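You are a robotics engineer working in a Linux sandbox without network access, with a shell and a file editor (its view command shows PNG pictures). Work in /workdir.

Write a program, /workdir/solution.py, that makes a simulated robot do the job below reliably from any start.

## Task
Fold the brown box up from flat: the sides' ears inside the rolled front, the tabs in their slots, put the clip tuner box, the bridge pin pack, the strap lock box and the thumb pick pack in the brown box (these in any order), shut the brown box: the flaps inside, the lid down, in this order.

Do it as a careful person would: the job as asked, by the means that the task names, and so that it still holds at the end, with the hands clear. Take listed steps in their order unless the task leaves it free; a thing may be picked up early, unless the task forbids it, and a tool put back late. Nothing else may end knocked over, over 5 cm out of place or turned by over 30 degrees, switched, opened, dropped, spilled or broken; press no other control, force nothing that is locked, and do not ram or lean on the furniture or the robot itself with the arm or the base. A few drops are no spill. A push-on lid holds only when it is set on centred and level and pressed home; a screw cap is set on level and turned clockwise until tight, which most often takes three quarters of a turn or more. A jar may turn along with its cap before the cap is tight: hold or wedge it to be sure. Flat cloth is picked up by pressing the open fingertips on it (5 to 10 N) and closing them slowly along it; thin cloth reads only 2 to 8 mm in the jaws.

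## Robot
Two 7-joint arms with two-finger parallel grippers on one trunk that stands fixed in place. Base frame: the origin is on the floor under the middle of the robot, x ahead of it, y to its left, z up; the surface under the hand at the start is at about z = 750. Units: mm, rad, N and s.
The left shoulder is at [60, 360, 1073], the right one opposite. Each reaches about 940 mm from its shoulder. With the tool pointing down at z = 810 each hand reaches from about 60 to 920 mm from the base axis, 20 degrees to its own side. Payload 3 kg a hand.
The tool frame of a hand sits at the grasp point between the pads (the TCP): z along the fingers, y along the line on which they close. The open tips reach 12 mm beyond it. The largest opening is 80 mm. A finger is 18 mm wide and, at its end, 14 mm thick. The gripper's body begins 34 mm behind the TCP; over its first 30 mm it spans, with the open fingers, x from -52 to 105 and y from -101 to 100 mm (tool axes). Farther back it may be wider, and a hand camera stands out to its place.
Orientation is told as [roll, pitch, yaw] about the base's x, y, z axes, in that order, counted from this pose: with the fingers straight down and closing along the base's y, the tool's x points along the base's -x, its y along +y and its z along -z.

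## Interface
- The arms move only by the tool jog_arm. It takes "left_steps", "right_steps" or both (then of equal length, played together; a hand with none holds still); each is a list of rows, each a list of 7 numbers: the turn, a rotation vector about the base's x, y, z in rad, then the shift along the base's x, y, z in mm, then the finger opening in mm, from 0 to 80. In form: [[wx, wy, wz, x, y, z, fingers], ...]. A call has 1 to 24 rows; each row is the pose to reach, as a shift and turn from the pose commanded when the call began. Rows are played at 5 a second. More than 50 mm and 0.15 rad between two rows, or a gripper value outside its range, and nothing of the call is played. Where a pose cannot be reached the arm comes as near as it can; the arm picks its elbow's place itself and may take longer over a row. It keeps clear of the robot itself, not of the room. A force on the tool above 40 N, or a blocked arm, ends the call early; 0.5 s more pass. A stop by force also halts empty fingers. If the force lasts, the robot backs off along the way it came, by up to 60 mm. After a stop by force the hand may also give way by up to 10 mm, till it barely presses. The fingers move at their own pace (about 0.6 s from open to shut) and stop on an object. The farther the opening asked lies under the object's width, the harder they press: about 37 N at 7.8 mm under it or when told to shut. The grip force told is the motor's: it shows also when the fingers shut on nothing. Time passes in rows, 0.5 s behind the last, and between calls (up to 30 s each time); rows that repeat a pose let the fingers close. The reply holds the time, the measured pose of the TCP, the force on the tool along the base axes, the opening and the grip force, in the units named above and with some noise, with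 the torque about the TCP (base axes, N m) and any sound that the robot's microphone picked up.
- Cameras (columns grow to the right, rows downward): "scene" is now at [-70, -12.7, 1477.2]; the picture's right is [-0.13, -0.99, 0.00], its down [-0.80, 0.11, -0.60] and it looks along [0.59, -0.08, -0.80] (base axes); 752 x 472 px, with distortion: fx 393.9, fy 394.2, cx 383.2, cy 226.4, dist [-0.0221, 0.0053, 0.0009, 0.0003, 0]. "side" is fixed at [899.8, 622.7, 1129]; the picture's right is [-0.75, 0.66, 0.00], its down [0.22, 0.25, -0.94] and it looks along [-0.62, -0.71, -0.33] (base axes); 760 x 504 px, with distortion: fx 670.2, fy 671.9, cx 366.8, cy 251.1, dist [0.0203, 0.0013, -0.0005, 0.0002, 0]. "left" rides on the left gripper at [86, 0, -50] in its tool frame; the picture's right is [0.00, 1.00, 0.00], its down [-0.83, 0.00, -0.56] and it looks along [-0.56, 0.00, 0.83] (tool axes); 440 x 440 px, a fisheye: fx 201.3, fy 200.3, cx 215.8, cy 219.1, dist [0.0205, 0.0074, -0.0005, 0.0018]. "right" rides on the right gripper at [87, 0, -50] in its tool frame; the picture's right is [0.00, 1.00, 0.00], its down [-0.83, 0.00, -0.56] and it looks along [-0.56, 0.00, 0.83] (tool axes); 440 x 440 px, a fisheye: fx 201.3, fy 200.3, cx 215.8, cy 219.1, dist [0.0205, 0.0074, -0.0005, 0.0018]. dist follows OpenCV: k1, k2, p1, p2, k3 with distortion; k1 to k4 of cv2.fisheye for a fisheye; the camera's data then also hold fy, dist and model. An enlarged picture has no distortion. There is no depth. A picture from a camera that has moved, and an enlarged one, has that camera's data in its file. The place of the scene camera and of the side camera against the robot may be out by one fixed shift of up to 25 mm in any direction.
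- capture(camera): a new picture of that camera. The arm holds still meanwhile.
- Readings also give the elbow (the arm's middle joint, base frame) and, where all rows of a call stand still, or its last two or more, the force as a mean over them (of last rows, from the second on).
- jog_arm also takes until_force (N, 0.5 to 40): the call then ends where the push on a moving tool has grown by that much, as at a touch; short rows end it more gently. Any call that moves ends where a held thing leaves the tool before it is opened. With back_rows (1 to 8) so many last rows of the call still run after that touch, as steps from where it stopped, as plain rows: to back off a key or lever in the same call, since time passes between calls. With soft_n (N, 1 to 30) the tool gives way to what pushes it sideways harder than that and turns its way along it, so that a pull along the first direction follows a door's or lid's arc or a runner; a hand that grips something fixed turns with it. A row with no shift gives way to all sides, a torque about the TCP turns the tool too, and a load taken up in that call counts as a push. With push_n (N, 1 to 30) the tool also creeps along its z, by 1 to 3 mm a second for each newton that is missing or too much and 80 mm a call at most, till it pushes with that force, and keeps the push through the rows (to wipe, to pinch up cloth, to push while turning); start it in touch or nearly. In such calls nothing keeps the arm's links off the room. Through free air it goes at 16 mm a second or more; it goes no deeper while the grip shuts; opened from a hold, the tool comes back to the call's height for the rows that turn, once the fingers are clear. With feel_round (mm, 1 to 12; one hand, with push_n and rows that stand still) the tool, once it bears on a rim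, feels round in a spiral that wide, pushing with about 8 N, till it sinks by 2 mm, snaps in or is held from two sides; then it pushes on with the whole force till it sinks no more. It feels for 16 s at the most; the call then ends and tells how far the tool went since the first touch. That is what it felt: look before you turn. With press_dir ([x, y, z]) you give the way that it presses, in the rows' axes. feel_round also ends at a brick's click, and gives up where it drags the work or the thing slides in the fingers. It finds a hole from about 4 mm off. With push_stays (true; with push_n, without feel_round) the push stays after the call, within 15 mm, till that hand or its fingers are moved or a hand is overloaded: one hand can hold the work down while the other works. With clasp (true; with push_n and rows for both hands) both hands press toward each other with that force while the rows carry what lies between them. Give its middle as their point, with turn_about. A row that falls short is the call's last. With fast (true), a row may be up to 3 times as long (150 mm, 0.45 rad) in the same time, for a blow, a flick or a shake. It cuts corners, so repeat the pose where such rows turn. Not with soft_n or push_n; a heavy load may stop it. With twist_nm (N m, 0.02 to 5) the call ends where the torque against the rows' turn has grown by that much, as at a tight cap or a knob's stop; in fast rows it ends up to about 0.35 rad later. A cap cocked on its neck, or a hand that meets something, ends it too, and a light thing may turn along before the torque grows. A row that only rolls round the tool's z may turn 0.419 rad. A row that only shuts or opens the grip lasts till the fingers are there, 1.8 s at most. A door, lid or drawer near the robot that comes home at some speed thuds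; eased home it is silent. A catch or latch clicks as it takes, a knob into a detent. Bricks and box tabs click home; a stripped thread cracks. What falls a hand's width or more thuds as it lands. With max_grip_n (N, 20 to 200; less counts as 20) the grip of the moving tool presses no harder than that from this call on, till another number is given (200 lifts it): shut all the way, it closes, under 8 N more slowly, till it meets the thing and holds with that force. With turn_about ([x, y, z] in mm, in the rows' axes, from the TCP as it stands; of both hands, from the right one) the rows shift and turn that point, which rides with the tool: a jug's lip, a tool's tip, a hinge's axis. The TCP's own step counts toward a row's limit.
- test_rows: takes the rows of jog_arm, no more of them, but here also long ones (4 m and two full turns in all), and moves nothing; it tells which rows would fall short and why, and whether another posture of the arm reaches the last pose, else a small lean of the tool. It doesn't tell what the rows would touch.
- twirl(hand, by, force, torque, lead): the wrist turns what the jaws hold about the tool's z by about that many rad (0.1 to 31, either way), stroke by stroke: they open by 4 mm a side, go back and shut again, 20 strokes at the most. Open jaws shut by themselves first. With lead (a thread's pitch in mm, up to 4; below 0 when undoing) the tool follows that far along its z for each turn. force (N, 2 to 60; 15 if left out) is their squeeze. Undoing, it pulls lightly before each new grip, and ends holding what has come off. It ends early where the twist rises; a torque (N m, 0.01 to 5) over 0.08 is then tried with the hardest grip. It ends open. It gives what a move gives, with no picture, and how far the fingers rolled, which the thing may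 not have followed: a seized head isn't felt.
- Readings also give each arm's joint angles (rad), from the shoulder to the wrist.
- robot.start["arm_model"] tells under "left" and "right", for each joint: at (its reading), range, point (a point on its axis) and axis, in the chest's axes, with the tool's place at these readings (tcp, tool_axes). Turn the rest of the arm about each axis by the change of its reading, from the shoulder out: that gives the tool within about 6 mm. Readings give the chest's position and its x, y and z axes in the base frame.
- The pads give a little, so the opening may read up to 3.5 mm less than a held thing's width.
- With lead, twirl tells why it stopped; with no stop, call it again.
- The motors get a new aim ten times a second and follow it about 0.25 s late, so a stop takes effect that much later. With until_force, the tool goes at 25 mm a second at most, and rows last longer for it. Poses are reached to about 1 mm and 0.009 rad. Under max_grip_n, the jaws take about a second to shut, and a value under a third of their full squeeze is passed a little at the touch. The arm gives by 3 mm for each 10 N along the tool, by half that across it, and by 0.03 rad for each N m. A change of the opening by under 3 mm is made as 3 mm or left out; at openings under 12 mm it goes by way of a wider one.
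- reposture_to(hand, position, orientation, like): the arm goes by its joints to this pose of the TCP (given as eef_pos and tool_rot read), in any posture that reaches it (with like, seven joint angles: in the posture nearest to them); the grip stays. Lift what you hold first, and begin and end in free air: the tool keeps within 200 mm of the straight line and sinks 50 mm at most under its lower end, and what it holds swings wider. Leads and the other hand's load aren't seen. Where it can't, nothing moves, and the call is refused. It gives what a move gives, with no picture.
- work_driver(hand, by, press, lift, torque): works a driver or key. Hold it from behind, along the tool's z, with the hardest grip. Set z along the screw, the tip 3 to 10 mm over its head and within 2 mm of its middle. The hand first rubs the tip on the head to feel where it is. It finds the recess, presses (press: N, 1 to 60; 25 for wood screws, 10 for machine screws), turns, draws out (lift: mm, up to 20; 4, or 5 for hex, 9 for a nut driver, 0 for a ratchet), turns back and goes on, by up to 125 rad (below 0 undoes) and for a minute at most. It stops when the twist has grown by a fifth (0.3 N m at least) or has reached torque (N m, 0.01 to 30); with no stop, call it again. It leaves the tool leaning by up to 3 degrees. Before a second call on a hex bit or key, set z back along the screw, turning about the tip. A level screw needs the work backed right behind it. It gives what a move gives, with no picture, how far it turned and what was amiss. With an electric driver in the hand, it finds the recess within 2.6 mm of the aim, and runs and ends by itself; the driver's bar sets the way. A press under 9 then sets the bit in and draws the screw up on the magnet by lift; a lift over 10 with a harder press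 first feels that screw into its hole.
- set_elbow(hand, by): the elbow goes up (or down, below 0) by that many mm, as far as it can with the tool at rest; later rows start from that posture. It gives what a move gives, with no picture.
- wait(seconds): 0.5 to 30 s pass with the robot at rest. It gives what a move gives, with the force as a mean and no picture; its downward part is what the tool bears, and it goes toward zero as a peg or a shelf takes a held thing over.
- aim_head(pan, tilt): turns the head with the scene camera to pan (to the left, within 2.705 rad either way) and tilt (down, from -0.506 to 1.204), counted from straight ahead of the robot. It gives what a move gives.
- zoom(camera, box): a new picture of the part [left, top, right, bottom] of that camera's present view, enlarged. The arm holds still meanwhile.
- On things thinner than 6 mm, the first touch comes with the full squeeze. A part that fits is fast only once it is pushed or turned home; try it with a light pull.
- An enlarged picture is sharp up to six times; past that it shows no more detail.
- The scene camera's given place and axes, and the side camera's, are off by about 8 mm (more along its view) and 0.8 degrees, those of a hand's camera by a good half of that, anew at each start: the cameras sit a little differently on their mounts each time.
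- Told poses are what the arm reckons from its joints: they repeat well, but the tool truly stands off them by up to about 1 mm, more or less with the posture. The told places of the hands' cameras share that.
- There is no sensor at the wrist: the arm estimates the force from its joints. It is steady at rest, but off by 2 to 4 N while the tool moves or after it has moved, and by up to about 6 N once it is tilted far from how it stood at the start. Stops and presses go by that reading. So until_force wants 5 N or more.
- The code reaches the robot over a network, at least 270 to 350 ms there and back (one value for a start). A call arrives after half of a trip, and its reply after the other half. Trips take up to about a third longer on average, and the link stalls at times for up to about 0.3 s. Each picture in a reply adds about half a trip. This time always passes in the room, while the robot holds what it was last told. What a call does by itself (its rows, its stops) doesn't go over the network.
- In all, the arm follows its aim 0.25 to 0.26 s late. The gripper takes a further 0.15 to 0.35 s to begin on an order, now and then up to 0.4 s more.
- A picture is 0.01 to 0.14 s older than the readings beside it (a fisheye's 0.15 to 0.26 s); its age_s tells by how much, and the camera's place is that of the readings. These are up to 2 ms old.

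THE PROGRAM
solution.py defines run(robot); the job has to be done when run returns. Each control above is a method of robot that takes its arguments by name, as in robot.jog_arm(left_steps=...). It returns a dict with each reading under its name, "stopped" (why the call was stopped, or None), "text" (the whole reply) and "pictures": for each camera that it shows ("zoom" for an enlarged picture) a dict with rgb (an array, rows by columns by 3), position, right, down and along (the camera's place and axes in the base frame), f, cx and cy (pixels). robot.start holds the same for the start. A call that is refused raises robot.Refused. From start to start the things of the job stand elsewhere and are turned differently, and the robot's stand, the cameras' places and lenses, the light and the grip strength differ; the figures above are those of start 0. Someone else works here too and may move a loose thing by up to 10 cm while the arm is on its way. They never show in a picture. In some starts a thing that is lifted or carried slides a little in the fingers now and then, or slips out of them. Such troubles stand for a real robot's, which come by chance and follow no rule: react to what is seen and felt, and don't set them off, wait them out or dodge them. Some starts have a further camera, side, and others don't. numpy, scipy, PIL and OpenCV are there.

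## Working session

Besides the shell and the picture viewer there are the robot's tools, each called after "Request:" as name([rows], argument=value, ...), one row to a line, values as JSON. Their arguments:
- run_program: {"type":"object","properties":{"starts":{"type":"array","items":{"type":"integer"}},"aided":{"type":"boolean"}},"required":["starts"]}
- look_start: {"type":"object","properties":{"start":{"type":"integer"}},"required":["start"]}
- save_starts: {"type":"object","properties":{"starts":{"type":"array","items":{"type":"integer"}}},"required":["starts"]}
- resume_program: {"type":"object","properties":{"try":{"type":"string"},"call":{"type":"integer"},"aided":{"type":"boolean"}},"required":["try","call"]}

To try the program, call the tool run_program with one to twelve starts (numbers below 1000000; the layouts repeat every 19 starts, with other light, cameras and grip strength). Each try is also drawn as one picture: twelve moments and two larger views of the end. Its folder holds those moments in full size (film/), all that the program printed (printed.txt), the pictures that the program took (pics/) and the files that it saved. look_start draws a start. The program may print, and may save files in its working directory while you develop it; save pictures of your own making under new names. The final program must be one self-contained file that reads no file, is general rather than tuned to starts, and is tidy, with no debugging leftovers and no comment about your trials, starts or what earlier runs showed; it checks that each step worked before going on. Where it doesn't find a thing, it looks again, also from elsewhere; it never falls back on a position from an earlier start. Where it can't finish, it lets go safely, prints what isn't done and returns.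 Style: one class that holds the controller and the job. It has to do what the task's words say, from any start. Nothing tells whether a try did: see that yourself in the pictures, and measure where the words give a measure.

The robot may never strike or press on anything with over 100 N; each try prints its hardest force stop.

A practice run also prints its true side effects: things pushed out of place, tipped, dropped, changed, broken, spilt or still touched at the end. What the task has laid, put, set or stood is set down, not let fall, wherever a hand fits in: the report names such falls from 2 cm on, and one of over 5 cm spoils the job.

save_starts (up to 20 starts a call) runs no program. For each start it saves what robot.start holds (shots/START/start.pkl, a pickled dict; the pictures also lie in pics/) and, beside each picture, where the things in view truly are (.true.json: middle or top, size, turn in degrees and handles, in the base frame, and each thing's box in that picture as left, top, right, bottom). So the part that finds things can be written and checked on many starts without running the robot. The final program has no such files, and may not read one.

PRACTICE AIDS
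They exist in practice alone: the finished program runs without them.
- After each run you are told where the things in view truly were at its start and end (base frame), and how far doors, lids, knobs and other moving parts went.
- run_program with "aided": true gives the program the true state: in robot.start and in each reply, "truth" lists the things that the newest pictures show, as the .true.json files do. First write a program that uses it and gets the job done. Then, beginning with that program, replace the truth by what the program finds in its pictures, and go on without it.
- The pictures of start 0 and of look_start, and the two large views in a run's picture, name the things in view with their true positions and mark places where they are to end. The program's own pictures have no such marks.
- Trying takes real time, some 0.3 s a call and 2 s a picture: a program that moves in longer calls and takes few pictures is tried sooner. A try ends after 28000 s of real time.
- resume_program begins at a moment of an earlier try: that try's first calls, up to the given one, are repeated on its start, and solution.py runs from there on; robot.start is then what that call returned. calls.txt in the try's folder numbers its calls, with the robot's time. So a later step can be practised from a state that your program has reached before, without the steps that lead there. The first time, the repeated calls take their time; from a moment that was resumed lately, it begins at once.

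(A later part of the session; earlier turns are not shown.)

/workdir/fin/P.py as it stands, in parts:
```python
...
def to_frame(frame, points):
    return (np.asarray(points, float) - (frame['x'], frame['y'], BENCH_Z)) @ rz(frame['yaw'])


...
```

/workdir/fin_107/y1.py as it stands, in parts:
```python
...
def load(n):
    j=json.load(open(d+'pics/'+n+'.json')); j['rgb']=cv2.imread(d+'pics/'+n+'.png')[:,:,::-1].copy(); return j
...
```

```bash
cd /workdir/fin; for s in 133 141 110 168 164 143; do echo; python3 show.py 108 $s -p NONE | awk '/fold the front|front 18|#.* front /{f=1} f' | sed -n 1,400p | grep -n "" | awk '/roll the front/{print; exit} {print}' | cut -c1-210 | tail -42 | grep -v "^[0-9]*:     l" | head -30; done
```

```text
1: 516.6 at(149,-117,0.4) moved(-1,-1,-0.1) err(-1.2,0.2,-0.5) ffe=83/80 nfe=83/83 q0.85 F21,3  l+0.7/20N #232 near front ea
2: 547.3 at(149,-119,0.4) moved(0,-2,0.0) err(-0.9,-1.8,-0.5) fr=20/18 q0.72 F4,25  r+0.4/24N #247 front 18
3:  shot 2 roll_fron fr=86 to=54 in=69 ba=-1 fs=90 ffe=89 fbe=-25 ns=85 nfe=89 [-0.  2.  2.] 0.0
5:  shot 3 roll_fron fr=38 to=28 in=34 ba=-0 fs=90 ffe=86 fbe=-25 ns=82 nfe=83 [1. 2. 2.] 1.0
7:  shot 4 roll_fron fr=90 to=38 in=85 ba=-0 fs=90 ffe=90 fbe=-25 ns=84 nfe=93 [-0.  2.  2.] 0.0
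9:  shot 5 roll_fron fr=87 to=44 in=80 ba=-0 fs=84 fw=90 ffe=89 fbe=-25 ns=84 nfe=89 [-0.  2.  2.] 0.0
11:  ! 583.7 press:1330 stopped in row 8 (right hand): the held thing left the tool; the commanded pose is now the
13:  ! 598.0 press:1330 heard: click, click stopped in row 14 (right hand): the held thing left the tool; the commanded pose is now th
14: 613.0 at(149,-104,0.0) moved(-0,-2,-0.4) err(-0.3,-0.8,0.1) fr=90/90 to=90/81 in=90/98 q0.68 F3,20  #277 roll the front in 52,5

1: 322.1 at(104,-108,2.1) moved(1,-0,0.0) err(0.0,-0.0,-0.2) ffe=83/79 nfe=83/83 q0.92 F22,3  l+0.3/21N #149 near front ea
2: 352.2 at(104,-108,1.8) moved(0,-0,-0.4) err(0.1,-0.2,-0.6) fr=18/17 q0.87 F4,29  r-0.2/26N #164 front 18
3:  shot 1 roll_fron fr=87 to=49 in=80 ba=1 fs=90 ffe=89 fbe=-24 ns=85 nfe=89 [-1. -1.  1.] 0.0
5:  shot 2 roll_fron fr=46 to=24 in=42 ba=1 fs=90 ffe=87 fbe=-24 ns=81 nfe=83 [-0.  0.  1.] 0.0
7:  shot 3 roll_fron fr=90 to=30 in=90 ba=1 fs=90 ffe=90 fbe=-24 ns=83 nfe=92 [-0.  0.  1.] 0.0
9:  shot 4 roll_fron fr=88 to=38 in=86 ba=2 fs=84 fw=90 ffe=89 fbe=-24 ns=84 nfe=89 [-1.  2.  1.] 0.0
11: 422.0 at(99,-95,2.2) moved(-5,-3,0.5) err(-0.2,-2.9,-0.2) fr=52/52 to=51/40 in=64/70 q0.85 F6,14 
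12:  ! 433.2 roll_front:1317 stopped in row 11 (right hand): the force on the tool passed its limit at 40 N (the readin
14:  TROUBLE stopped in row 11 (right hand): the force on the tool passed its limit at 40 N (
16:  shot 5 trouble fr=56 to=90 in=16 ba=1 fs=90 ffe=87 fbe=-24 ns=84 nfe=92 nbe=-26 [2. 7. 2.] -1.0
17: 447.3 at(100,-85,1.0) moved(1,10,-1.2) err(-0.1,-1.7,-0.4) fr=50/52 to=51/57 in=64/26 q0.79 F6,10 
18:  shot 6 roll_fron fr=84 to=76 in=52 ba=2 fs=90 ffe=89 fbe=-24 ns=89 nfe=89 nbe=-26 [0. 3. 1.] -1.0
20:  shot 7 roll_fron fr=84 to=75 in=52 ba=2 fs=89 fw=90 ffe=89 fbe=-24 ns=89 nfe=89 [0. 1. 1.] -1.0
22:  ! 472.8 press:1330 heard: click, click
23: 486.2 at(102,-71,0.9) moved(2,-3,-0.1) err(1.1,-1.0,-0.5) fr=90/89 to=90/90 in=90/90 q0.76 F4,5  #225 roll the front in 52,5

1: 334.7 at(100,-54,2.2) moved(0,-0,0.0) err(-0.1,0.9,0.1) ffe=84/79 nfe=84/83 q0.86 F22,3  l+0.4/21N #146 near front ea
2: 364.5 at(101,-55,2.0) moved(1,-1,-0.2) err(0.6,0.1,-0.1) fr=18/17 q0.83 F3,24  r-0.3/23N #161 front 18
3:  ! 375.6 roll_front:1310 stopped in row 3 (right hand): the force on the tool passed its limit at 40 N (the reading
5:  TROUBLE stopped in row 3 (right hand): the force on the tool passed its limit at 40 N (t
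7:  shot 1 trouble fr=14 to=1 in=-0 ba=1 fs=90 ffe=79 fbe=-25 ns=79 nfe=82 [-1. -0.  2.] 0.0
8: 389.7 at(100,-54,2.1) moved(-1,1,0.1) err(-0.4,0.7,-0.0) fr=20/16 to=-3/1 in=-2/-0 q0.84 F3,2 
9:  ! 397.9 roll_front:1310 stopped in row 4 (right hand): the force on the tool passed its limit at 40 N (the reading
11:  TROUBLE stopped in row 4 (right hand): the force on the tool passed its limit at 40 N (t
13:  shot 2 trouble fr=15 to=1 in=-0 ba=1 fs=89 ffe=79 fbe=-25 ns=79 nfe=82 [-1. -1.  2.] 0.0
14: 410.7 at(99,-54,2.1) moved(-0,0,0.0) err(0.3,0.8,-0.0) fr=20/16 to=-7/1 in=2/-0 q0.83 F4,3 
15:  shot 3 roll_fron fr=86 to=58 in=65 ba=1 fs=90 ffe=89 fbe=-25 ns=85 nfe=89 [-0.  0.  2.] 0.0
17:  shot 4 roll_fron fr=34 to=29 in=33 ba=1 fs=90 ffe=85 fbe=-25 ns=82 nfe=83 [1. 0. 2.] 0.0
19:  shot 5 roll_fron fr=90 to=56 in=66 ba=1 fs=90 ffe=90 fbe=-25 ns=85 nfe=93 [-0. -1.  2.] 0.0
21:  shot 6 roll_fron fr=88 to=57 in=66 ba=1 fs=86 fw=90 ffe=90 fbe=-25 ns=85 nfe=91 [-0.  0.  1.] 0.0
23:  ! 446.1 press:1330 stopped in row 12 (right hand): the held thing left the tool; the commanded pose is now th
25:  ! 460.0 press:1330 heard: click, click
26: 473.7 at(101,-37,2.1) moved(2,0,0.1) err(1.6,0.8,0.0) fr=90/90 to=90/81 in=90/98 q0.86 F3,13  #217 roll the front in 52,5

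2: 429.7 at(102,-36,-0.5) moved(2,-1,0.4) err(1.1,0.4,-0.1) fr=17/17 q0.81 F4,22  r-0.0/22N #192 front 18
3:  shot 1 roll_fron fr=87 to=39 in=84 ba=1 fs=90 ffe=89 fbe=-30 ns=83 nfe=89 [ 0. -0.  2.] -1.0
5:  shot 2 roll_fron fr=46 to=19 in=44 ba=1 fs=90 ffe=87 fbe=-30 ns=82 nfe=82 [ 0. -0.  2.] 0.0
7:  shot 3 roll_fron fr=91 to=24 in=95 ba=1 fs=90 ffe=92 fbe=-30 ns=82 nfe=92 [1. 0. 1.] 0.0
9:  shot 4 roll_fron fr=88 to=32 in=92 ba=1 fs=84 fw=89 ffe=89 fbe=-30 ns=83 nfe=90 [ 0. -0.  1.] 0.0
11:  ! 460.5 latch:1332 stopped in row 6 (right hand): the force on the tool passed its limit at 41 N (the reading
13:  TROUBLE stopped in row 6 (right hand): the force on the tool passed its limit at 41 N (t
15:  shot 5 trouble fr=89 to=34 in=112 ba=2 fs=85 fw=89 ffe=90 fbe=-30 ns=85 nfe=90 [1. 7. 2.] 0.0
16: 472.5 at(103,-24,-0.4) moved(1,19,0.1) err(-0.0,0.4,-0.0) fr=48/51 to=40/19 in=58/63 q0.76 F5,16 
17:  shot 6 roll_fron fr=88 to=29 in=96 ba=2 fs=90 ffe=90 fbe=-29 ns=83 nfe=89 [1. 0. 2.] 0.0
19:  shot 7 roll_fron fr=88 to=29 in=95 ba=2 fs=84 fw=89 ffe=89 fbe=-29 ns=83 nfe=89 [1. 0. 1.] 0.0
21:  ! 494.5 press:1330 stopped in row 5 (right hand): the held thing left the tool; the commanded pose is now the
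23:  ! 508.6 press:1330 stopped in row 14 (right hand): the held thing left the tool; the commanded pose is now th
25: 527.4 at(103,-13,-0.6) moved(-0,-1,-0.2) err(-0.3,0.3,-0.2) fr=49/52 to=54/40 in=67/70 q0.84 F3,21 
26:  ! 537.1 roll_front:1317 stopped in row 11 (right hand): the force on the tool passed its limit at 45 N (the readin
28:  TROUBLE stopped in row 11 (right hand): the force on the tool passed its limit at 45 N (
30:  shot 8 trouble fr=63 to=84 in=17 ba=1 fs=90 ffe=88 fbe=-29 ns=83 nfe=90 [1. 3. 2.] 0.0
31: 548.9 at(105,-8,-0.4) moved(1,8,0.2) err(0.5,0.2,-0.1) fr=49/52 to=3/53 in=60/22 q0.83 F4,10 
32:  shot 9 roll_fron fr=48 to=60 in=62 ba=2 fs=90 ffe=88 fbe=-29 ns=90 nfe=88 [ 0. -1.  1.] 0.0
34:  shot 10 roll_fron fr=49 to=52 in=34 ba=2 fs=90 ffe=87 fbe=-29 ns=82 nfe=82 [ 0. -1.  2.] 0.0
36:  shot 11 roll_fron fr=89 to=69 in=54 ba=2 fs=90 ffe=90 fbe=-29 ns=87 nfe=92 [ 1. -0.  2.] 0.0
38:  shot 12 roll_fron fr=86 to=70 in=55 ba=2 fs=87 fw=89 ffe=89 fbe=-29 ns=87 nfe=89 [0. 1. 1.] 0.0
40:  ! 581.3 press:1330 stopped in row 5 (right hand): the held thing left the tool; the commanded pose is now the
42:  ! 583.7 press:1330 heard: click, click
43: 594.5 at(106,3,-0.0) moved(1,-0,0.4) err(1.1,-1.1,0.3) fr=90/89 to=90/86 in=90/93 q0.83 F3,18  #274 roll the front in 52,5

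1: 397.5 at(160,-78,0.9) moved(-0,-2,-0.0) err(0.0,-1.2,-0.3) ffe=83/80 nfe=83/83 q0.72 F23,3  l+0.2/22N #165 near front ea
2: 425.1 at(162,-79,1.0) moved(2,-1,0.0) err(0.3,-1.7,-0.2) fr=20/18 q0.71 F4,29  r-0.0/28N #178 front 18
3:  shot 1 roll_fron fr=88 to=40 in=89 ba=-1 fs=90 ffe=90 fbe=-25 ns=84 nfe=89 [-0.  1.  2.] 0.0
5:  shot 2 roll_fron fr=47 to=20 in=47 ba=-1 fs=90 ffe=87 fbe=-25 ns=82 nfe=83 [-0.  2.  2.] 0.0
7:  shot 3 roll_fron fr=91 to=23 in=96 ba=-0 fs=90 ffe=94 fbe=-25 ns=82 nfe=92 [-0.  2.  2.] -1.0
9:  shot 4 roll_fron fr=88 to=33 in=92 ba=-0 fs=84 fw=90 ffe=89 fbe=-25 ns=83 nfe=89 [-0.  1.  2.] -1.0
11:  ! 482.8 press:1330 heard: click, click
12: 495.4 at(160,-63,1.4) moved(-2,-1,0.4) err(1.2,-0.9,0.2) fr=90/90 to=90/80 in=90/99 q0.67 F4,31  #206 roll the front in 52,5

1: 406.2 at(166,-42,1.9) moved(0,-0,-0.0) err(0.5,1.1,-0.2) ffe=84/79 nfe=83/84 q0.82 F23,3  l+0.2/21N #173 near front ea
2: 434.1 at(168,-43,2.0) moved(2,-1,0.1) err(0.3,1.4,-0.1) fr=17/17 q0.82 F3,29  r-0.1/27N #186 front 18
3:  shot 1 roll_fron fr=84 to=90 in=20 ba=1 fs=90 ffe=89 fbe=-25 ns=90 nfe=89 [-1. -0.  1.] 0.0
5:  shot 2 roll_fron fr=34 to=49 in=9 ba=1 fs=90 ffe=85 fbe=-25 ns=82 nfe=84 [-0. -1.  2.] 0.0
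7:  shot 3 roll_fron fr=90 to=96 in=22 ba=1 fs=90 ffe=90 fbe=-25 ns=90 nfe=93 [-0. -0.  1.] 0.0
9:  shot 4 roll_fron fr=90 to=97 in=21 ba=1 fs=90 fw=90 ffe=90 fbe=-25 ns=90 nfe=92 [-0. -0.  1.] 0.0
11:  ! 468.1 latch:1332 stopped in row 6 (right hand): the held thing left the tool; the commanded pose is now the
13:  ! 480.4 press:1330 heard: click, click
14: 495.1 at(169,-26,2.1) moved(2,-0,0.1) err(1.3,0.1,0.0) fr=90/89 to=90/88 in=90/91 q0.83 F3,16  #213 roll the front in 52,5
```

```bash
cd /workdir/fin && python3 show.py 108 31 -t 32 -p 'trouble|end' | cut -c1-260
```

```text
== 108_start31
  spot tpp True 130 0.85 at(52,450,160) err(-1.0,1.4,0.5) 
  spot ctb True 80 0.82 at(-26,-34,-0) err(-1.1,-3.1,0.0) 
  spot bpp True 80 0.91 at(39,-28,91) err(-0.6,-3.1,0.5) 
  spot tpp True 80 0.86 at(-30,37,88) err(-2.1,0.4,-1.5) 
 627.6 at(171,-67,0.3) moved(0,1,0.1) err(1.0,2.1,0.3) q0.75 F3,2  #294 pack the thumb pick pa
  spot slb True 130 0.79 at(37,-293,33) err(1.5,0.2,-1.0) 
  spot ctb True 80 0.85 at(-24,-33,-0) err(1.5,-1.4,0.0) 
  spot bpp True 80 0.89 at(42,-26,91) err(2.0,-0.9,0.5) 
  spot tpp True 80 0.87 at(-27,37,88) err(0.5,0.1,-1.5) 
  spot slb True 80 0.73 at(26,43,3) err(2.0,0.6,3.0) 
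 656.5 at(171,-67,0.4) moved(0,0,0.1) err(1.4,2.1,0.4) q0.78 F2,2  #311 pack the strap lock bo
 693.0 at(173,-69,0.3) moved(2,-2,-0.1) err(1.3,-0.2,0.3) ba=29 q0.81 F9,6  #327 raise the lid 30
  ! 716.3 close_lid:1517 stopped in row 4 (left hand): the force on the tool passed its limit at 48 N (the readings
     l[ 1 71 91] w79.9 F[-2  1  2] q[-0.8  1.4  1.3  2.4 -1.6  0.7  1.5] r[  -1 -183   80] w0.0 F[ 0 -1  0] q[ 1.7 -0.9 -1.9  2.7 -1.2  0.6 -0.7]
  TROUBLE stopped in row 4 (left hand): the force on the tool passed its limit at 48 N (th
     l[ 1 71 91] w79.9 F[-2  1  2] q[-0.8  1.4  1.3  2.4 -1.6  0.7  1.5] r[  -1 -183   80] w0.0 F[ 0 -1  0] q[ 1.7 -0.9 -1.9  2.7 -1.2  0.6 -0.7]
  shot 7 trouble fr=89 to=87 in=92 ba=91 li=38 fw=90 ffe=90 fbe=93 nfe=90 nbe=94 [ -0. -27.   1.] 0.0
 725.5 at(175,-114,1.0) moved(1,-45,0.7) err(0.8,-0.8,1.0) ba=39 li=13 fl=65/64 q0.87 F10,4 
  ! 746.9 close_lid:1517 stopped in row 4 (left hand): the force on the tool passed its limit at 49 N (the readings
     l[ 0 70 91] w79.7 F[ 1 -1  4] q[-0.4  0.8  0.9  2.3 -1.1  0.1  1.4] r[   0 -183   81] w0.0 F[-1 -2  0] q[ 1.6 -0.9 -1.8  2.7 -1.1  0.6 -0.8]
  TROUBLE stopped in row 4 (left hand): the force on the tool passed its limit at 49 N (th
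     l[ 0 70 91] w79.7 F[ 1 -1  4] q[-0.4  0.8  0.9  2.3 -1.1  0.1  1.4] r[   0 -183   81] w0.0 F[-1 -2  0] q[ 1.6 -0.9 -1.8  2.7 -1.1  0.6 -0.8]
  shot 8 trouble fr=89 to=87 in=92 ba=91 li=39 fw=90 ffe=90 fbe=95 nfe=90 nbe=95 [ -0. -24.   1.] 0.0
 758.4 at(176,-142,1.4) moved(1,-28,0.4) err(0.7,0.3,0.3) ba=36 li=21 fl=65/64 q0.86 F16,3 
  ! 779.2 close_lid:1517 stopped in row 4 (left hand): the force on the tool passed its limit at 50 N (the readings
     l[ 1 67 90] w79.9 F[-1  1  5] q[-0.5  1.3  1.2  2.2 -1.6  0.6  1.6] r[  -1 -182   80] w0.0 F[-1 -1  0] q[ 1.5 -1.  -1.8  2.7 -1.2  0.7 -0.9]
  TROUBLE stopped in row 4 (left hand): the force on the tool passed its limit at 50 N (th
     l[ 1 67 90] w79.9 F[-1  1  5] q[-0.5  1.3  1.2  2.2 -1.6  0.6  1.6] r[  -1 -182   80] w0.0 F[-1 -1  0] q[ 1.5 -1.  -1.8  2.7 -1.2  0.7 -0.9]
  shot 9 trouble fr=89 to=87 in=92 ba=91 li=40 fw=89 ffe=90 fbe=94 nfe=90 nbe=94 [ -0. -27.   1.] 0.0
 790.5 at(177,-177,1.1) moved(0,-36,-0.2) err(0.8,-0.2,0.1) ba=28 li=34 fl=65/64 q0.87 F9,4 
  shot 10 end fr=89 to=87 in=92 li=20 fl=64 fs=90 fw=89 ffe=90 nfe=90 [-1.  0.  1.] 0.0
END 801.3 80
```

```bash
cd /workdir/fin && python3 show.py 108 31 -p 'trouble|end' | grep -v "^     l\|spot\|roll_fron" | cut -c1-200; diff <(sed -n '/def roll_front/,/def latch/p' ../fin_107/job.py) <(sed -n '/def roll_front/,/def latch/p' job.py)
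```

```text
== 108_start31
 18.5 at(154,-62,22.0) err(-0.9,0.1,-0.0) q0.94 F3,3 
  edge 265.2 -0.0 work(425,-75) 4
MARK #11 survey
  park slb from(-77,-254,11) to(-73,-251,-22) lean0
  TROUBLE a finger came down on something
  shot 1 trouble fr=-0 to=-0 in=0 fw=0 ffe=-0 ns=-0 nfe=-0 [ 1. -0.  1.] 0.0
 53.0 at(154,-62,22.1) moved(0,0,0.1) err(-0.7,0.1,0.1) q0.89 F2,4 
  park ctb from(-148,-227,-30) to(-137,-247,-19) lean4
 82.6 at(154,-62,22.1) moved(0,-0,0.0) err(-0.7,0.1,0.1) q0.92 F3,3 
  contacts (-120.7, 192) (133.3, 10)
  skim 0.6 0.1
 116.8 at(90,-73,2.4) moved(0,1,2.4) err(0.4,0.6,0.4) q0.89 F4,8  r+0.1/7N #51 bring the blank to the
 139.1 at(92,-74,2.4) moved(2,-0,-0.1) err(0.1,0.3,0.3) ns=33 q0.91 F24,8  l+1.0/20N #62 near side 44
  ! 156.5 go_home:834 elbow left -55 -> [-52.0, 200.2, 1335.2]
 162.9 at(154,-69,0.1) moved(-6,2,1.9) err(-0.8,1.3,0.0) q0.93 F3,2  #73 push the blank back
  ! 173.1 tilt:1193 elbow right 55 -> [-190.0, -182.3, 1184.3]
 189.2 at(155,-69,0.4) moved(0,-1,0.3) err(-0.4,1.5,0.3) fs=12 q0.90 F17,8  l+1.0/16N #86 far side 16
 211.6 at(154,-69,0.4) moved(-0,0,0.0) err(-0.5,1.8,0.3) fs=49 q0.93 F3,23  r-0.4/20N #97 far side 50
  ! 224.6 tilt:1193 elbow right 57 -> [-189.0, -178.9, 1182.0]
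 240.8 at(157,-71,1.1) moved(3,-2,0.7) err(-0.6,1.1,0.0) fw=13/17 q0.91 F21,8  l+1.4/20N #110 far wing 18
  ! 252.0 enter:822 elbow left -55 -> [219.1, 475.8, 1333.1]
 266.9 at(157,-72,1.0) moved(-1,-1,-0.1) err(-0.2,0.4,-0.0) nw=14 q0.92 F33,4  l+1.0/28N #122 near wing 18
 303.2 at(162,-71,1.9) moved(5,1,0.9) err(-0.2,0.2,-0.2) fw=94/92 nw=86/88 q0.89 F24,21  l+1.2/23N r-0.1/20N #139 near wing and
 340.8 at(164,-70,2.8) moved(3,0,0.9) err(-0.4,1.6,0.7) fs=81 ns=81 q0.71 F21,23  l+0.9/20N r-0.3/22N #156 near side and
 373.6 at(164,-72,2.8) moved(-0,-1,0.1) err(-0.7,0.5,0.8) ffe=84/80 nfe=83/83 q0.72 F18,3  l+1.3/17N #167 near front ea
 401.5 at(167,-73,3.3) moved(3,-2,0.5) err(0.4,-0.5,0.3) fr=18/17 q0.73 F8,26  r-0.0/25N #180 front 18
  ! 432.2 latch:1332 stopped in row 5 (right hand): the held thing left the tool; the commanded pose is now the
  ! 446.8 press:1330 heard: click, click
 458.8 at(168,-58,3.6) moved(2,-1,0.4) err(0.3,-0.8,0.6) fr=90/89 to=90/88 in=90/91 q0.79 F6,13  #207 roll the front in 52,5
 496.0 at(159,-69,0.6) moved(-1,-0,0.6) err(0.5,-0.7,-0.5) fbe=86 nbe=85 q0.72 F5,3  #224 near back ear
  shot 6 flap fr=90 to=88 in=93 li=-2 fl=0 fs=89 fw=90 ffe=90 ns=89 nfe=90 [ -2. -12.  67.] 1.0
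  flap True [6.2 2.8 6.1]
 535.1 at(170,-68,0.1) moved(-5,1,0.1) err(-0.2,1.4,0.1) fl=56/63 q0.76 F4,3  #244 flap 62
 563.1 at(171,-67,0.3) moved(1,0,0.2) err(0.8,1.7,0.3) q0.72 F4,2  #261 pack the clip tuner bo
 595.9 at(171,-68,0.2) moved(0,-0,-0.1) err(0.9,1.4,0.2) q0.79 F3,2  #277 pack the bridge pin pa
 627.6 at(171,-67,0.3) moved(0,1,0.1) err(1.0,2.1,0.3) q0.75 F3,2  #294 pack the thumb pick pa
 656.5 at(171,-67,0.4) moved(0,0,0.1) err(1.4,2.1,0.4) q0.78 F2,2  #311 pack the strap lock bo
 693.0 at(173,-69,0.3) moved(2,-2,-0.1) err(1.3,-0.2,0.3) ba=29 q0.81 F9,6  #327 raise the lid 30
  ! 716.3 close_lid:1517 stopped in row 4 (left hand): the force on the tool passed its limit at 48 N (the readings
  TROUBLE stopped in row 4 (left hand): the force on the tool passed its limit at 48 N (th
  shot 7 trouble fr=89 to=87 in=92 ba=91 li=38 fw=90 ffe=90 fbe=93 nfe=90 nbe=94 [ -0. -27.   1.] 0.0
 725.5 at(175,-114,1.0) moved(1,-45,0.7) err(0.8,-0.8,1.0) ba=39 li=13 fl=65/64 q0.87 F10,4 
  ! 746.9 close_lid:1517 stopped in row 4 (left hand): the force on the tool passed its limit at 49 N (the readings
  TROUBLE stopped in row 4 (left hand): the force on the tool passed its limit at 49 N (th
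  shot 8 trouble fr=89 to=87 in=92 ba=91 li=39 fw=90 ffe=90 fbe=95 nfe=90 nbe=95 [ -0. -24.   1.] 0.0
 758.4 at(176,-142,1.4) moved(1,-28,0.4) err(0.7,0.3,0.3) ba=36 li=21 fl=65/64 q0.86 F16,3 
  ! 779.2 close_lid:1517 stopped in row 4 (left hand): the force on the tool passed its limit at 50 N (the readings
  TROUBLE stopped in row 4 (left hand): the force on the tool passed its limit at 50 N (th
  shot 9 trouble fr=89 to=87 in=92 ba=91 li=40 fw=89 ffe=90 fbe=94 nfe=90 nbe=94 [ -0. -27.   1.] 0.0
 790.5 at(177,-177,1.1) moved(0,-36,-0.2) err(0.8,-0.2,0.1) ba=28 li=34 fl=65/64 q0.87 F9,4 
  shot 10 end fr=89 to=87 in=92 li=20 fl=64 fs=90 fw=89 ffe=90 nfe=90 [-1.  0.  1.] 0.0
END 801.3 80
7,8c7
<             return against((0, -88.5, 51.3), FRONT, angle, 52, np.interp(angle, (110, 170), (20, 10)), 0,
<                            np.interp(angle, (140, 190), (13, 8)), bite)
---
>             return against((0, -88.5, 51.3), FRONT, angle, 52, 20, 0, 13, bite)
17,19c16,18
<                        + [upper(angle) for angle in [*arc(110, 200)] + [200] * 6]}, 28)
<             self.move({RIGHT: [upper(angle, 0) for angle in (170, 140, 115)] + [outer(85, 0), outer(70, 0), outer(60, -10),
<                                                                                  shifted(outer(60, -10), y=-25, z=20)]})
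---
>                        + [upper(110), upper(125)] + [fingertip(FRONT, -65, z, 10) for z in [72, 62, 55] + [50.5] * 6]}, 28)
>             self.move({RIGHT: [fingertip(FRONT, -65, 65, 10), upper(130, 0), upper(115, 0), outer(85, 0), outer(70, 0),
>                                outer(60, -10), shifted(outer(60, -10), y=-25, z=20)]})
```

View /tmp/v.png

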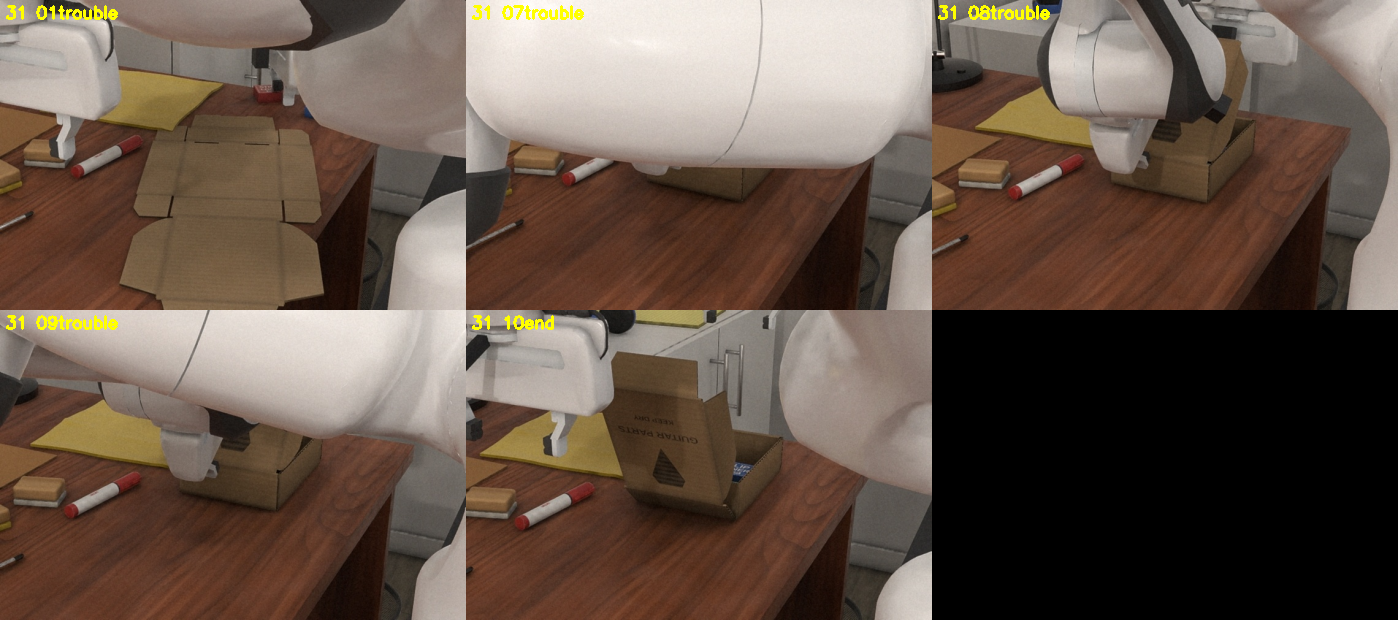

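```bash
cd /workdir/fin && python3 - <<'E'
import pickle,glob,cv2,numpy as np
for d in sorted(glob.glob('/workdir/runs/108_*')):
    L=pickle.load(open(d+'/looks.pkl','rb'))
    o=[]
    for l in L:
        t=l['truth'] or {}
        T=l['T']
        o.append((T.get('near wing',{}).get('now'),T.get('far wing',{}).get('now')))
    s=[]
    for x in o:
        if not s or s[-1]!=x: s.append(x)
    print(d[-12:],s[-7:])
im=cv2.imread('/workdir/runs/108_start31/v_08trouble.jpg');print(im.shape)
a=cv2.imread('/workdir/runs/108_start31/v_09trouble.jpg')
h,w=im.shape[:2]
cv2.imwrite('/tmp/v.png',np.hstack([cv2.resize(x[int(.15*h):int(.8*h),int(.35*w):int(.8*w)],None,fx=1.6,fy=1.6,interpolation=cv2.INTER_CUBIC) for x in (im,a)]))
E
grep -n "" /workdir/runs/108_start31/calls.txt | sed -n 325,345p | cut -c1-140
```

```text
108_start110 [(0.0, 17.3), (88.5, 91.7), (88.4, 90.1), (88.3, 90.1), (88.2, 90.0), (88.1, 90.0), (88.0, 90.0)]
108_start133 [(88.6, 93.0), (88.5, 89.8), (88.4, 89.8), (88.6, 93.0), (88.5, 92.9), (88.5, 92.8), (88.4, 92.8)]
108_start141 [(89.3, 92.7), (89.2, 92.6), (89.2, 90.1), (89.0, 90.1), (88.9, 90.1), (88.9, 90.0), (88.8, 90.0)]
108_start143 [(0.0, 0.0), (0.0, 1.4), (0.0, 17.4), (88.9, 92.3), (88.9, 90.1), (88.6, 90.1), (88.6, 90.0)]
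108_start150 [(0.0, -0.0), (0.0, 1.4), (0.0, 17.5), (89.5, 90.8), (89.5, 89.8), (89.2, 89.8), (89.2, 89.7)]
108_start163 [(0.0, 1.4), (0.0, 17.6), (90.9, 91.5), (90.9, 91.4), (90.9, 90.0), (90.6, 90.0), (90.6, 89.9)]
108_start164 [(87.8, 92.0), (87.8, 90.2), (87.8, 90.1), (87.8, 91.9), (87.7, 91.9), (87.7, 91.8), (87.9, 91.8)]
108_start166 [(-0.0, 1.4), (-0.0, 17.0), (91.8, 92.7), (91.8, 90.2), (91.8, 90.1), (91.5, 90.1), (91.4, 90.1)]
108_start168 [(89.7, 89.2), (89.6, 89.1), (89.5, 88.9), (89.4, 88.9), (89.4, 88.8), (89.3, 88.8), (89.3, 88.7)]
/108_start31 [(None, 16.8), (None, 16.9), (87.8, 92.4), (87.8, 89.5), (87.5, 89.5), (87.4, 89.5), (87.4, 89.4)]
/108_start39 [(89.6, 91.6), (89.5, 91.6), (89.5, 90.0), (89.4, 90.0), (89.3, 90.0), (89.3, 89.9), (89.2, 89.9)]
/108_start47 [(89.0, 90.7), (88.9, 90.7), (88.9, 90.3), (88.8, 90.2), (88.7, 90.2), (88.7, 90.1), (88.6, 90.1)]
(505, 760, 3)
325:325 693.3 s capture
326:326 693.9 s capture
327:327 695.9 s wait
328:328 697.8 s jog_arm
329:329 699.4 s jog_arm
330:330 701.0 s jog_arm
331:331 704.7 s jog_arm
332:332 706.5 s jog_arm
333:333 708.3 s jog_arm
334:334 710.1 s jog_arm
335:335 713.4 s jog_arm
336:336 714.6 s jog_arm
337:337 716.3 s jog_arm
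338:338 716.7 s zoom
339:339 718.5 s jog_arm
340:340 720.1 s jog_arm
341:341 722.2 s jog_arm
342:342 724.0 s jog_arm
343:343 725.5 s reposture_to
344:344 725.9 s capture
345:345 726.5 s capture
```

View /tmp/v.png

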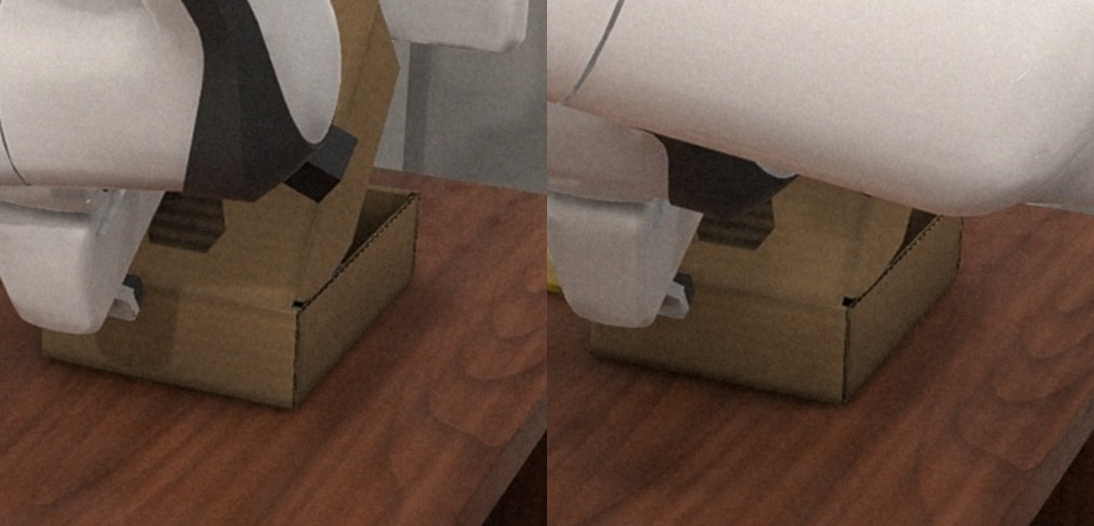

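```bash
cd /workdir/fin && python3 show.py 108 110 -p 'trouble' | grep -A9 "roll_front:1310" | cut -c1-240 | head -14;  python3 show.py 108 133 -p NONE | grep -B3 -A8 "passed its limit" | cut -c1-240 | head -16; python3 show.py 108 110 133 -p 'trouble' >/dev/null
```

```text
  ! 375.6 roll_front:1310 stopped in row 3 (right hand): the force on the tool passed its limit at 40 N (the reading
     l[69 44 37] w2.5 F[ 1  0 -1] q[-0.5  1.1  1.   2.  -1.2  0.6 -0.3] r[   0 -214   33] w7.8 F[1 0 1] q[-1.9 -0.7  2.1  2.5  1.5  1.  -2.6]
  TROUBLE stopped in row 3 (right hand): the force on the tool passed its limit at 40 N (t
     l[69 44 37] w2.5 F[ 1  0 -1] q[-0.5  1.1  1.   2.  -1.2  0.6 -0.3] r[   0 -214   33] w7.8 F[1 0 1] q[-1.9 -0.7  2.1  2.5  1.5  1.  -2.6]
  shot 1 trouble fr=14 to=1 in=-0 ba=1 fs=90 ffe=79 fbe=-25 ns=79 nfe=82 [-1. -0.  2.] 0.0
 389.7 at(100,-54,2.1) moved(-1,1,0.1) err(-0.4,0.7,-0.0) fr=20/16 to=-3/1 in=-2/-0 q0.84 F3,2 
  ! 397.9 roll_front:1310 stopped in row 4 (right hand): the force on the tool passed its limit at 40 N (the reading
     l[69 46 37] w2.5 F[ 2  1 -1] q[-0.5  1.1  1.   2.  -1.2  0.6 -0.3] r[   0 -214   33] w0.0 F[ 0 -1  0] q[-1.8 -0.7  2.   2.5  1.6  1.1 -2.6]
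  TROUBLE stopped in row 4 (right hand): the force on the tool passed its limit at 40 N (t
     l[69 46 37] w2.5 F[ 2  1 -1] q[-0.5  1.1  1.   2.  -1.2  0.6 -0.3] r[   0 -214   33] w0.0 F[ 0 -1  0] q[-1.8 -0.7  2.   2.5  1.6  1.1 -2.6]
  shot 2 trouble fr=15 to=1 in=-0 ba=1 fs=89 ffe=79 fbe=-25 ns=79 nfe=82 [-1. -1.  2.] 0.0
 410.7 at(99,-54,2.1) moved(-0,0,0.0) err(0.3,0.8,-0.0) fr=20/16 to=-7/1 in=2/-0 q0.83 F4,3 
  shot 3 roll_fron fr=86 to=58 in=65 ba=1 fs=90 ffe=89 fbe=-25 ns=85 nfe=89 [-0.  0.  2.] 0.0
     l[69 45 37] w2.5 F[-1 -1 -1] q[-0.5  1.1  1.   2.  -1.2  0.6 -0.3] r[  1 -73  65] w0.0 F[ 2  2 11] q[-1.4 -0.8  2.   2.4  1.4  0.8 -2.1]
  skim 0.3
 120.3 at(151,-113,3.0) moved(1,-2,-0.2) err(-1.0,1.1,0.1) q0.96 F2,9  r-0.1/9N
  contacts (71.3, 336) (80.8, -162)
  ! 134.2 skim:1104 stopped in row 8 (right hand): the force on the tool passed its limit at 40 N (the reading
     l[ 79 337  12] w0.0 F[2 1 1] q[-0.8  0.9  1.   2.3 -1.3  0.7 -0.4] r[  89 -162   12] w10.1 F[ 0  2 -1] q[-2.  -0.9  2.2  2.2  1.2  0.7 -2.2]
  TROUBLE stopped in row 8 (right hand): the force on the tool passed its limit at 40 N (t
     l[ 79 337  12] w0.0 F[2 1 1] q[-0.8  0.9  1.   2.3 -1.3  0.7 -0.4] r[  89 -162   12] w10.1 F[ 0  2 -1] q[-2.  -0.9  2.2  2.2  1.2  0.7 -2.2]
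  shot 1 trouble fr=0 to=0 in=-0 li=0 fl=0 fs=0 fw=0 ffe=0 [ 1. -1.  1.] 0.0
 146.8 at(149,-112,2.3) moved(-2,1,-0.8) err(-1.4,0.8,0.3) q0.98 F2,3 
  contacts (71.3, 336) (133.3, -30)
  skim 1.0 0.7
 175.4 at(91,-114,-0.0) moved(1,-0,-0.0) err(-0.8,1.5,0.0) q0.96 F11,7  l+0.0/11N r+0.2/7N #83 bring the blank to the
 197.7 at(93,-114,-0.1) moved(2,-0,-0.1) err(-1.2,1.1,-0.0) ns=25 q0.95 F18,6  l+0.5/17N
 218.0 at(94,-114,-0.0) moved(1,-1,0.1) err(-1.4,0.5,0.0) ns=23 q0.94 F23,5  l+0.3/21N
```

View /tmp/v.png

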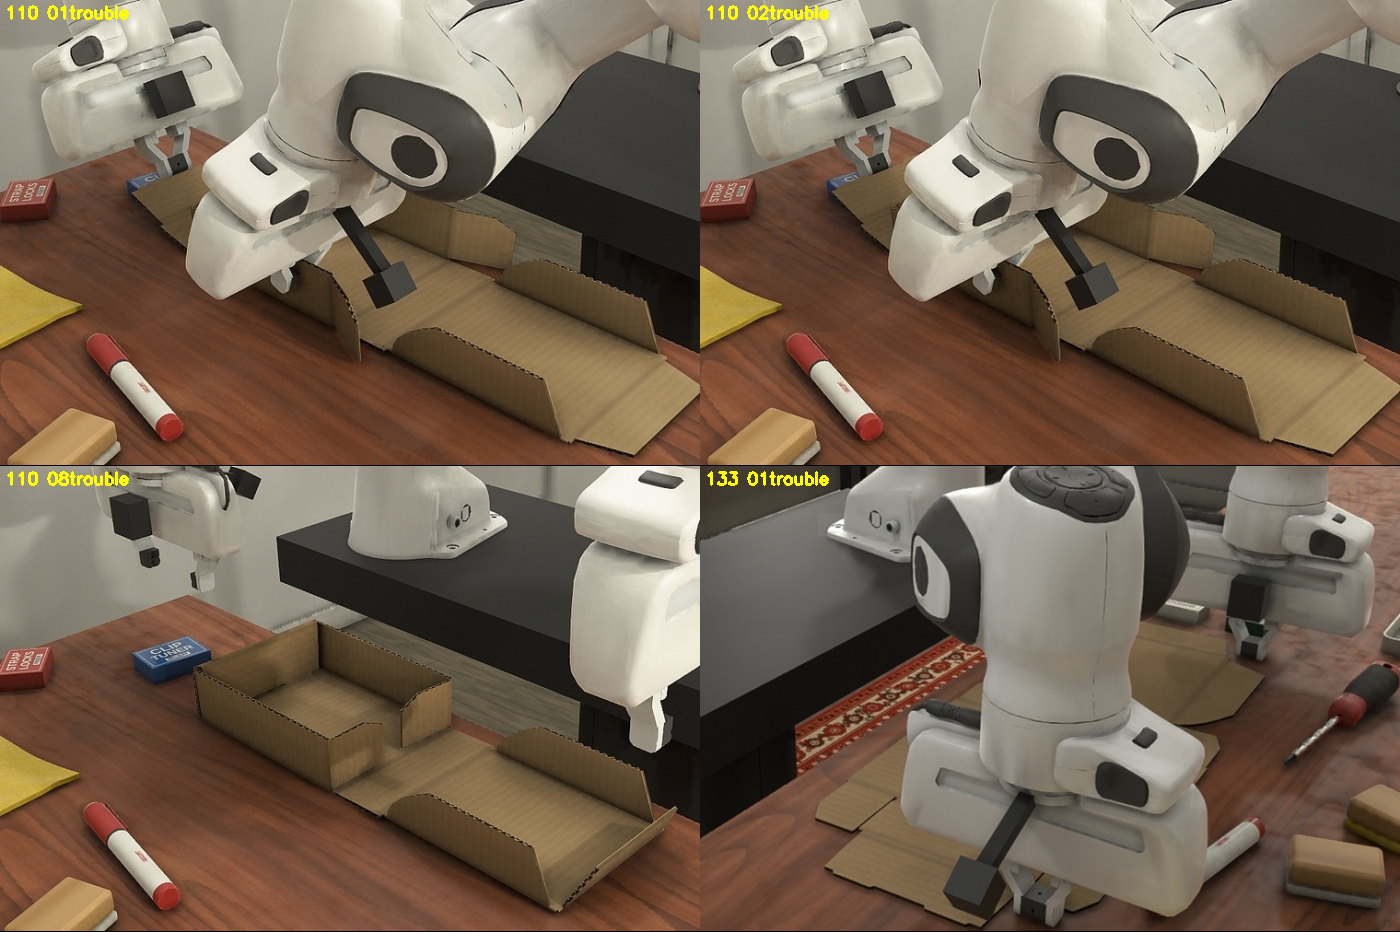

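```bash
cd /workdir/fin && python3 show.py 108 110 -p NONE | grep "park\|spot\|TROUB" | cut -c1-200; python3 - <<'E'
import pickle,numpy as np,sys
sys.path.insert(0,'/workdir/fin')
from P import *
L=pickle.load(open('/workdir/runs/108_start110/looks.pkl','rb'))
for l in L[:18]:
    t=l['T'].get('clip tuner box'); print(list(l['expected'])[:1], t and (np.round(to_frame(l['box'],t['centre'])),t['yaw']))
E
python3 show.py 108 133 -p NONE | sed -n 1,40p | grep -v "^     l" | cut -c1-170
```

```text
  park ctb from(-141,-189,85) to(-146,-233,-13) lean0
  spot ctb True 130 0.85 at(-141,-189,85) err(-1.6,0.9,0.5) 
  TROUBLE stopped in row 3 (right hand): the force on the tool passed its limit at 40 N (t
  TROUBLE stopped in row 4 (right hand): the force on the tool passed its limit at 40 N (t
  spot ctb True 130 0.82 at(27,-196,174) err(0.7,1.3,1.0) 
  TROUBLE the clip tuner box has moved
  spot ctb True 130 0.85 at(30,-196,173) err(4.2,1.3,-0.5) 
  spot ctb True 80 0.85 at(-25,-32,0) err(1.3,-0.8,0.0) 
  spot bpp True 130 0.83 at(-28,443,17) err(1.0,-1.4,-0.5) 
  spot ctb True 80 0.79 at(-26,-33,0) err(0.1,-2.1,0.0) 
  spot bpp True 80 0.80 at(37,-27,90) err(3.1,-1.1,0.0) 
  spot tpp True 130 0.84 at(111,400,105) err(0.0,0.1,0.0) 
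  spot ctb True 80 0.79 at(-28,-32,0) err(-0.3,-1.2,0.0) 
  spot bpp True 80 0.78 at(35,-26,90) err(1.7,-0.2,0.0) 
  spot tpp True 80 0.91 at(-32,38,89) err(0.7,1.3,-1.5) 
  spot slb True 130 0.86 at(135,-282,53) err(1.4,3.4,-0.5) 
  spot ctb True 80 0.76 at(-27,-32,0) err(-0.3,-1.0,0.0) 
  spot bpp True 80 0.77 at(36,-26,90) err(2.7,-0.0,0.0) 
  spot tpp True 80 0.86 at(-31,39,89) err(1.7,2.5,-1.5) 
  spot slb True 80 0.75 at(24,45,2) err(2.2,2.5,1.5) 
[] (array([-147., -233.,    9.]), 180.0)
[] (array([ -23., -252.,    9.]), 180.0)
['near side'] (array([ -26., -252.,    9.]), 180.0)
['far side'] (array([ -28., -251.,    9.]), 180.0)
['far side'] (array([ -27., -252.,    9.]), 180.0)
['far wing'] (array([ -31., -251.,    9.]), 180.0)
['near wing'] (array([ -29., -251.,    9.]), 180.0)
['near wing'] (array([ -36., -252.,    9.]), 180.0)
['near side'] (array([ -41., -251.,    9.]), 180.0)
['near front ear'] (array([ -41., -251.,    9.]), 180.0)
['front'] (array([ -41., -250.,    9.]), 180.0)
['front'] (array([  12., -215.,    9.]), 173.0)
['front'] (array([  12., -215.,    9.]), 173.0)
['front'] (array([  10., -217.,    9.]), 173.0)
['near back ear'] (array([  18., -202.,    9.]), 173.0)
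['flap'] (array([  26., -197.,    9.]), 173.0)
[] (array([  26., -197.,    9.]), 173.0)
[] (array([-26., -31.,  12.]), -180.0)
== 108_start133
 20.6 at(154,-181,3.2) err(-1.1,1.0,0.3) q0.98 F2,2 
  edge 314.7 0.0 work(465,-113) 4
MARK #11 survey
  park bpp from(-63,402,1) to(-17,471,-93) lean0
  spot bpp True 130 0.81 at(-62,402,91) err(1.3,0.3,0.5) 
 65.2 at(154,-181,3.2) moved(-0,0,-0.0) err(-1.3,1.3,0.3) q0.97 F4,3 
  park tpp from(65,421,33) to(63,476,-3) lean0
  spot tpp True 130 0.81 at(69,426,123) err(1.9,2.6,-2.0) 
 98.7 at(154,-181,3.3) moved(0,-0,0.0) err(-1.2,1.2,0.3) q0.99 F3,3 
  skim 0.3
 120.3 at(151,-113,3.0) moved(1,-2,-0.2) err(-1.0,1.1,0.1) q0.96 F2,9  r-0.1/9N
  contacts (71.3, 336) (80.8, -162)
  ! 134.2 skim:1104 stopped in row 8 (right hand): the force on the tool passed its limit at 40 N (the reading
  TROUBLE stopped in row 8 (right hand): the force on the tool passed its limit at 40 N (t
  shot 1 trouble fr=0 to=0 in=-0 li=0 fl=0 fs=0 fw=0 ffe=0 [ 1. -1.  1.] 0.0
 146.8 at(149,-112,2.3) moved(-2,1,-0.8) err(-1.4,0.8,0.3) q0.98 F2,3 
  contacts (71.3, 336) (133.3, -30)
  skim 1.0 0.7
 175.4 at(91,-114,-0.0) moved(1,-0,-0.0) err(-0.8,1.5,0.0) q0.96 F11,7  l+0.0/11N r+0.2/7N #83 bring the blank to the
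 197.7 at(93,-114,-0.1) moved(2,-0,-0.1) err(-1.2,1.1,-0.0) ns=25 q0.95 F18,6  l+0.5/17N
 218.0 at(94,-114,-0.0) moved(1,-1,0.1) err(-1.4,0.5,0.0) ns=23 q0.94 F23,5  l+0.3/21N
 239.7 at(94,-114,0.1) moved(1,0,0.1) err(-0.9,0.5,0.1) ns=34 q0.97 F21,5  l+0.5/20N #111 near side 44
 258.4 at(139,-115,-0.8) moved(-11,-0,1.0) err(-0.9,1.5,0.2) q0.92 F3,2 
 274.7 at(140,-114,-0.9) moved(-10,0,0.9) err(-1.4,0.8,0.2) q0.92 F3,3 
 293.4 at(140,-114,-0.8) moved(-10,0,1.0) err(-0.8,1.0,0.2) q0.92 F4,3  #136 push the blank back
  ! 305.0 tilt:1193 elbow right 25 -> [-175.1, -160.0, 1180.0]
 322.5 at(141,-113,-1.7) moved(1,1,-0.9) err(-0.1,1.6,-0.7) fs=9/13 q0.65 F19,5  l+0.4/17N #149 far side 16
 351.2 at(140,-114,-1.4) moved(-1,-0,0.3) err(-0.9,1.5,-0.4) fs=50/49 q0.62 F5,16  r+0.4/16N #161 far side 50
 382.2 at(143,-115,-0.6) moved(3,-1,0.9) err(-1.0,1.4,-0.5) fw=14/17 q0.92 F18,4  l+0.7/17N #173 far wing 18
 407.8 at(142,-115,-0.7) moved(-1,-1,-0.1) err(-1.3,0.9,0.3) nw=17 q0.89 F29,5  l+0.8/23N #185 near wing 18
 445.9 at(147,-115,-0.2) moved(5,0,0.6) err(-1.2,1.3,-0.1) fw=95/93 nw=87/89 q0.88 F24,17  l+0.5/23N r+0.5/16N #202 near wing and
 485.5 at(150,-115,0.5) moved(3,-1,0.6) err(-0.2,0.6,-0.5) fs=82/81 ns=81 q0.77 F19,20  l+0.4/18N r+0.3/19N #220 near side and
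 516.6 at(149,-117,0.4) moved(-1,-1,-0.1) err(-1.2,0.2,-0.5) ffe=83/80 nfe=83/83 q0.85 F21,3  l+0.7/20N #232 near front ea
 547.3 at(149,-119,0.4) moved(0,-2,0.0) err(-0.9,-1.8,-0.5) fr=20/18 q0.72 F4,25  r+0.4/24N #247 front 18
  shot 2 roll_fron fr=86 to=54 in=69 ba=-1 fs=90 ffe=89 fbe=-25 ns=85 nfe=89 [-0.  2.  2.] 0.0
```

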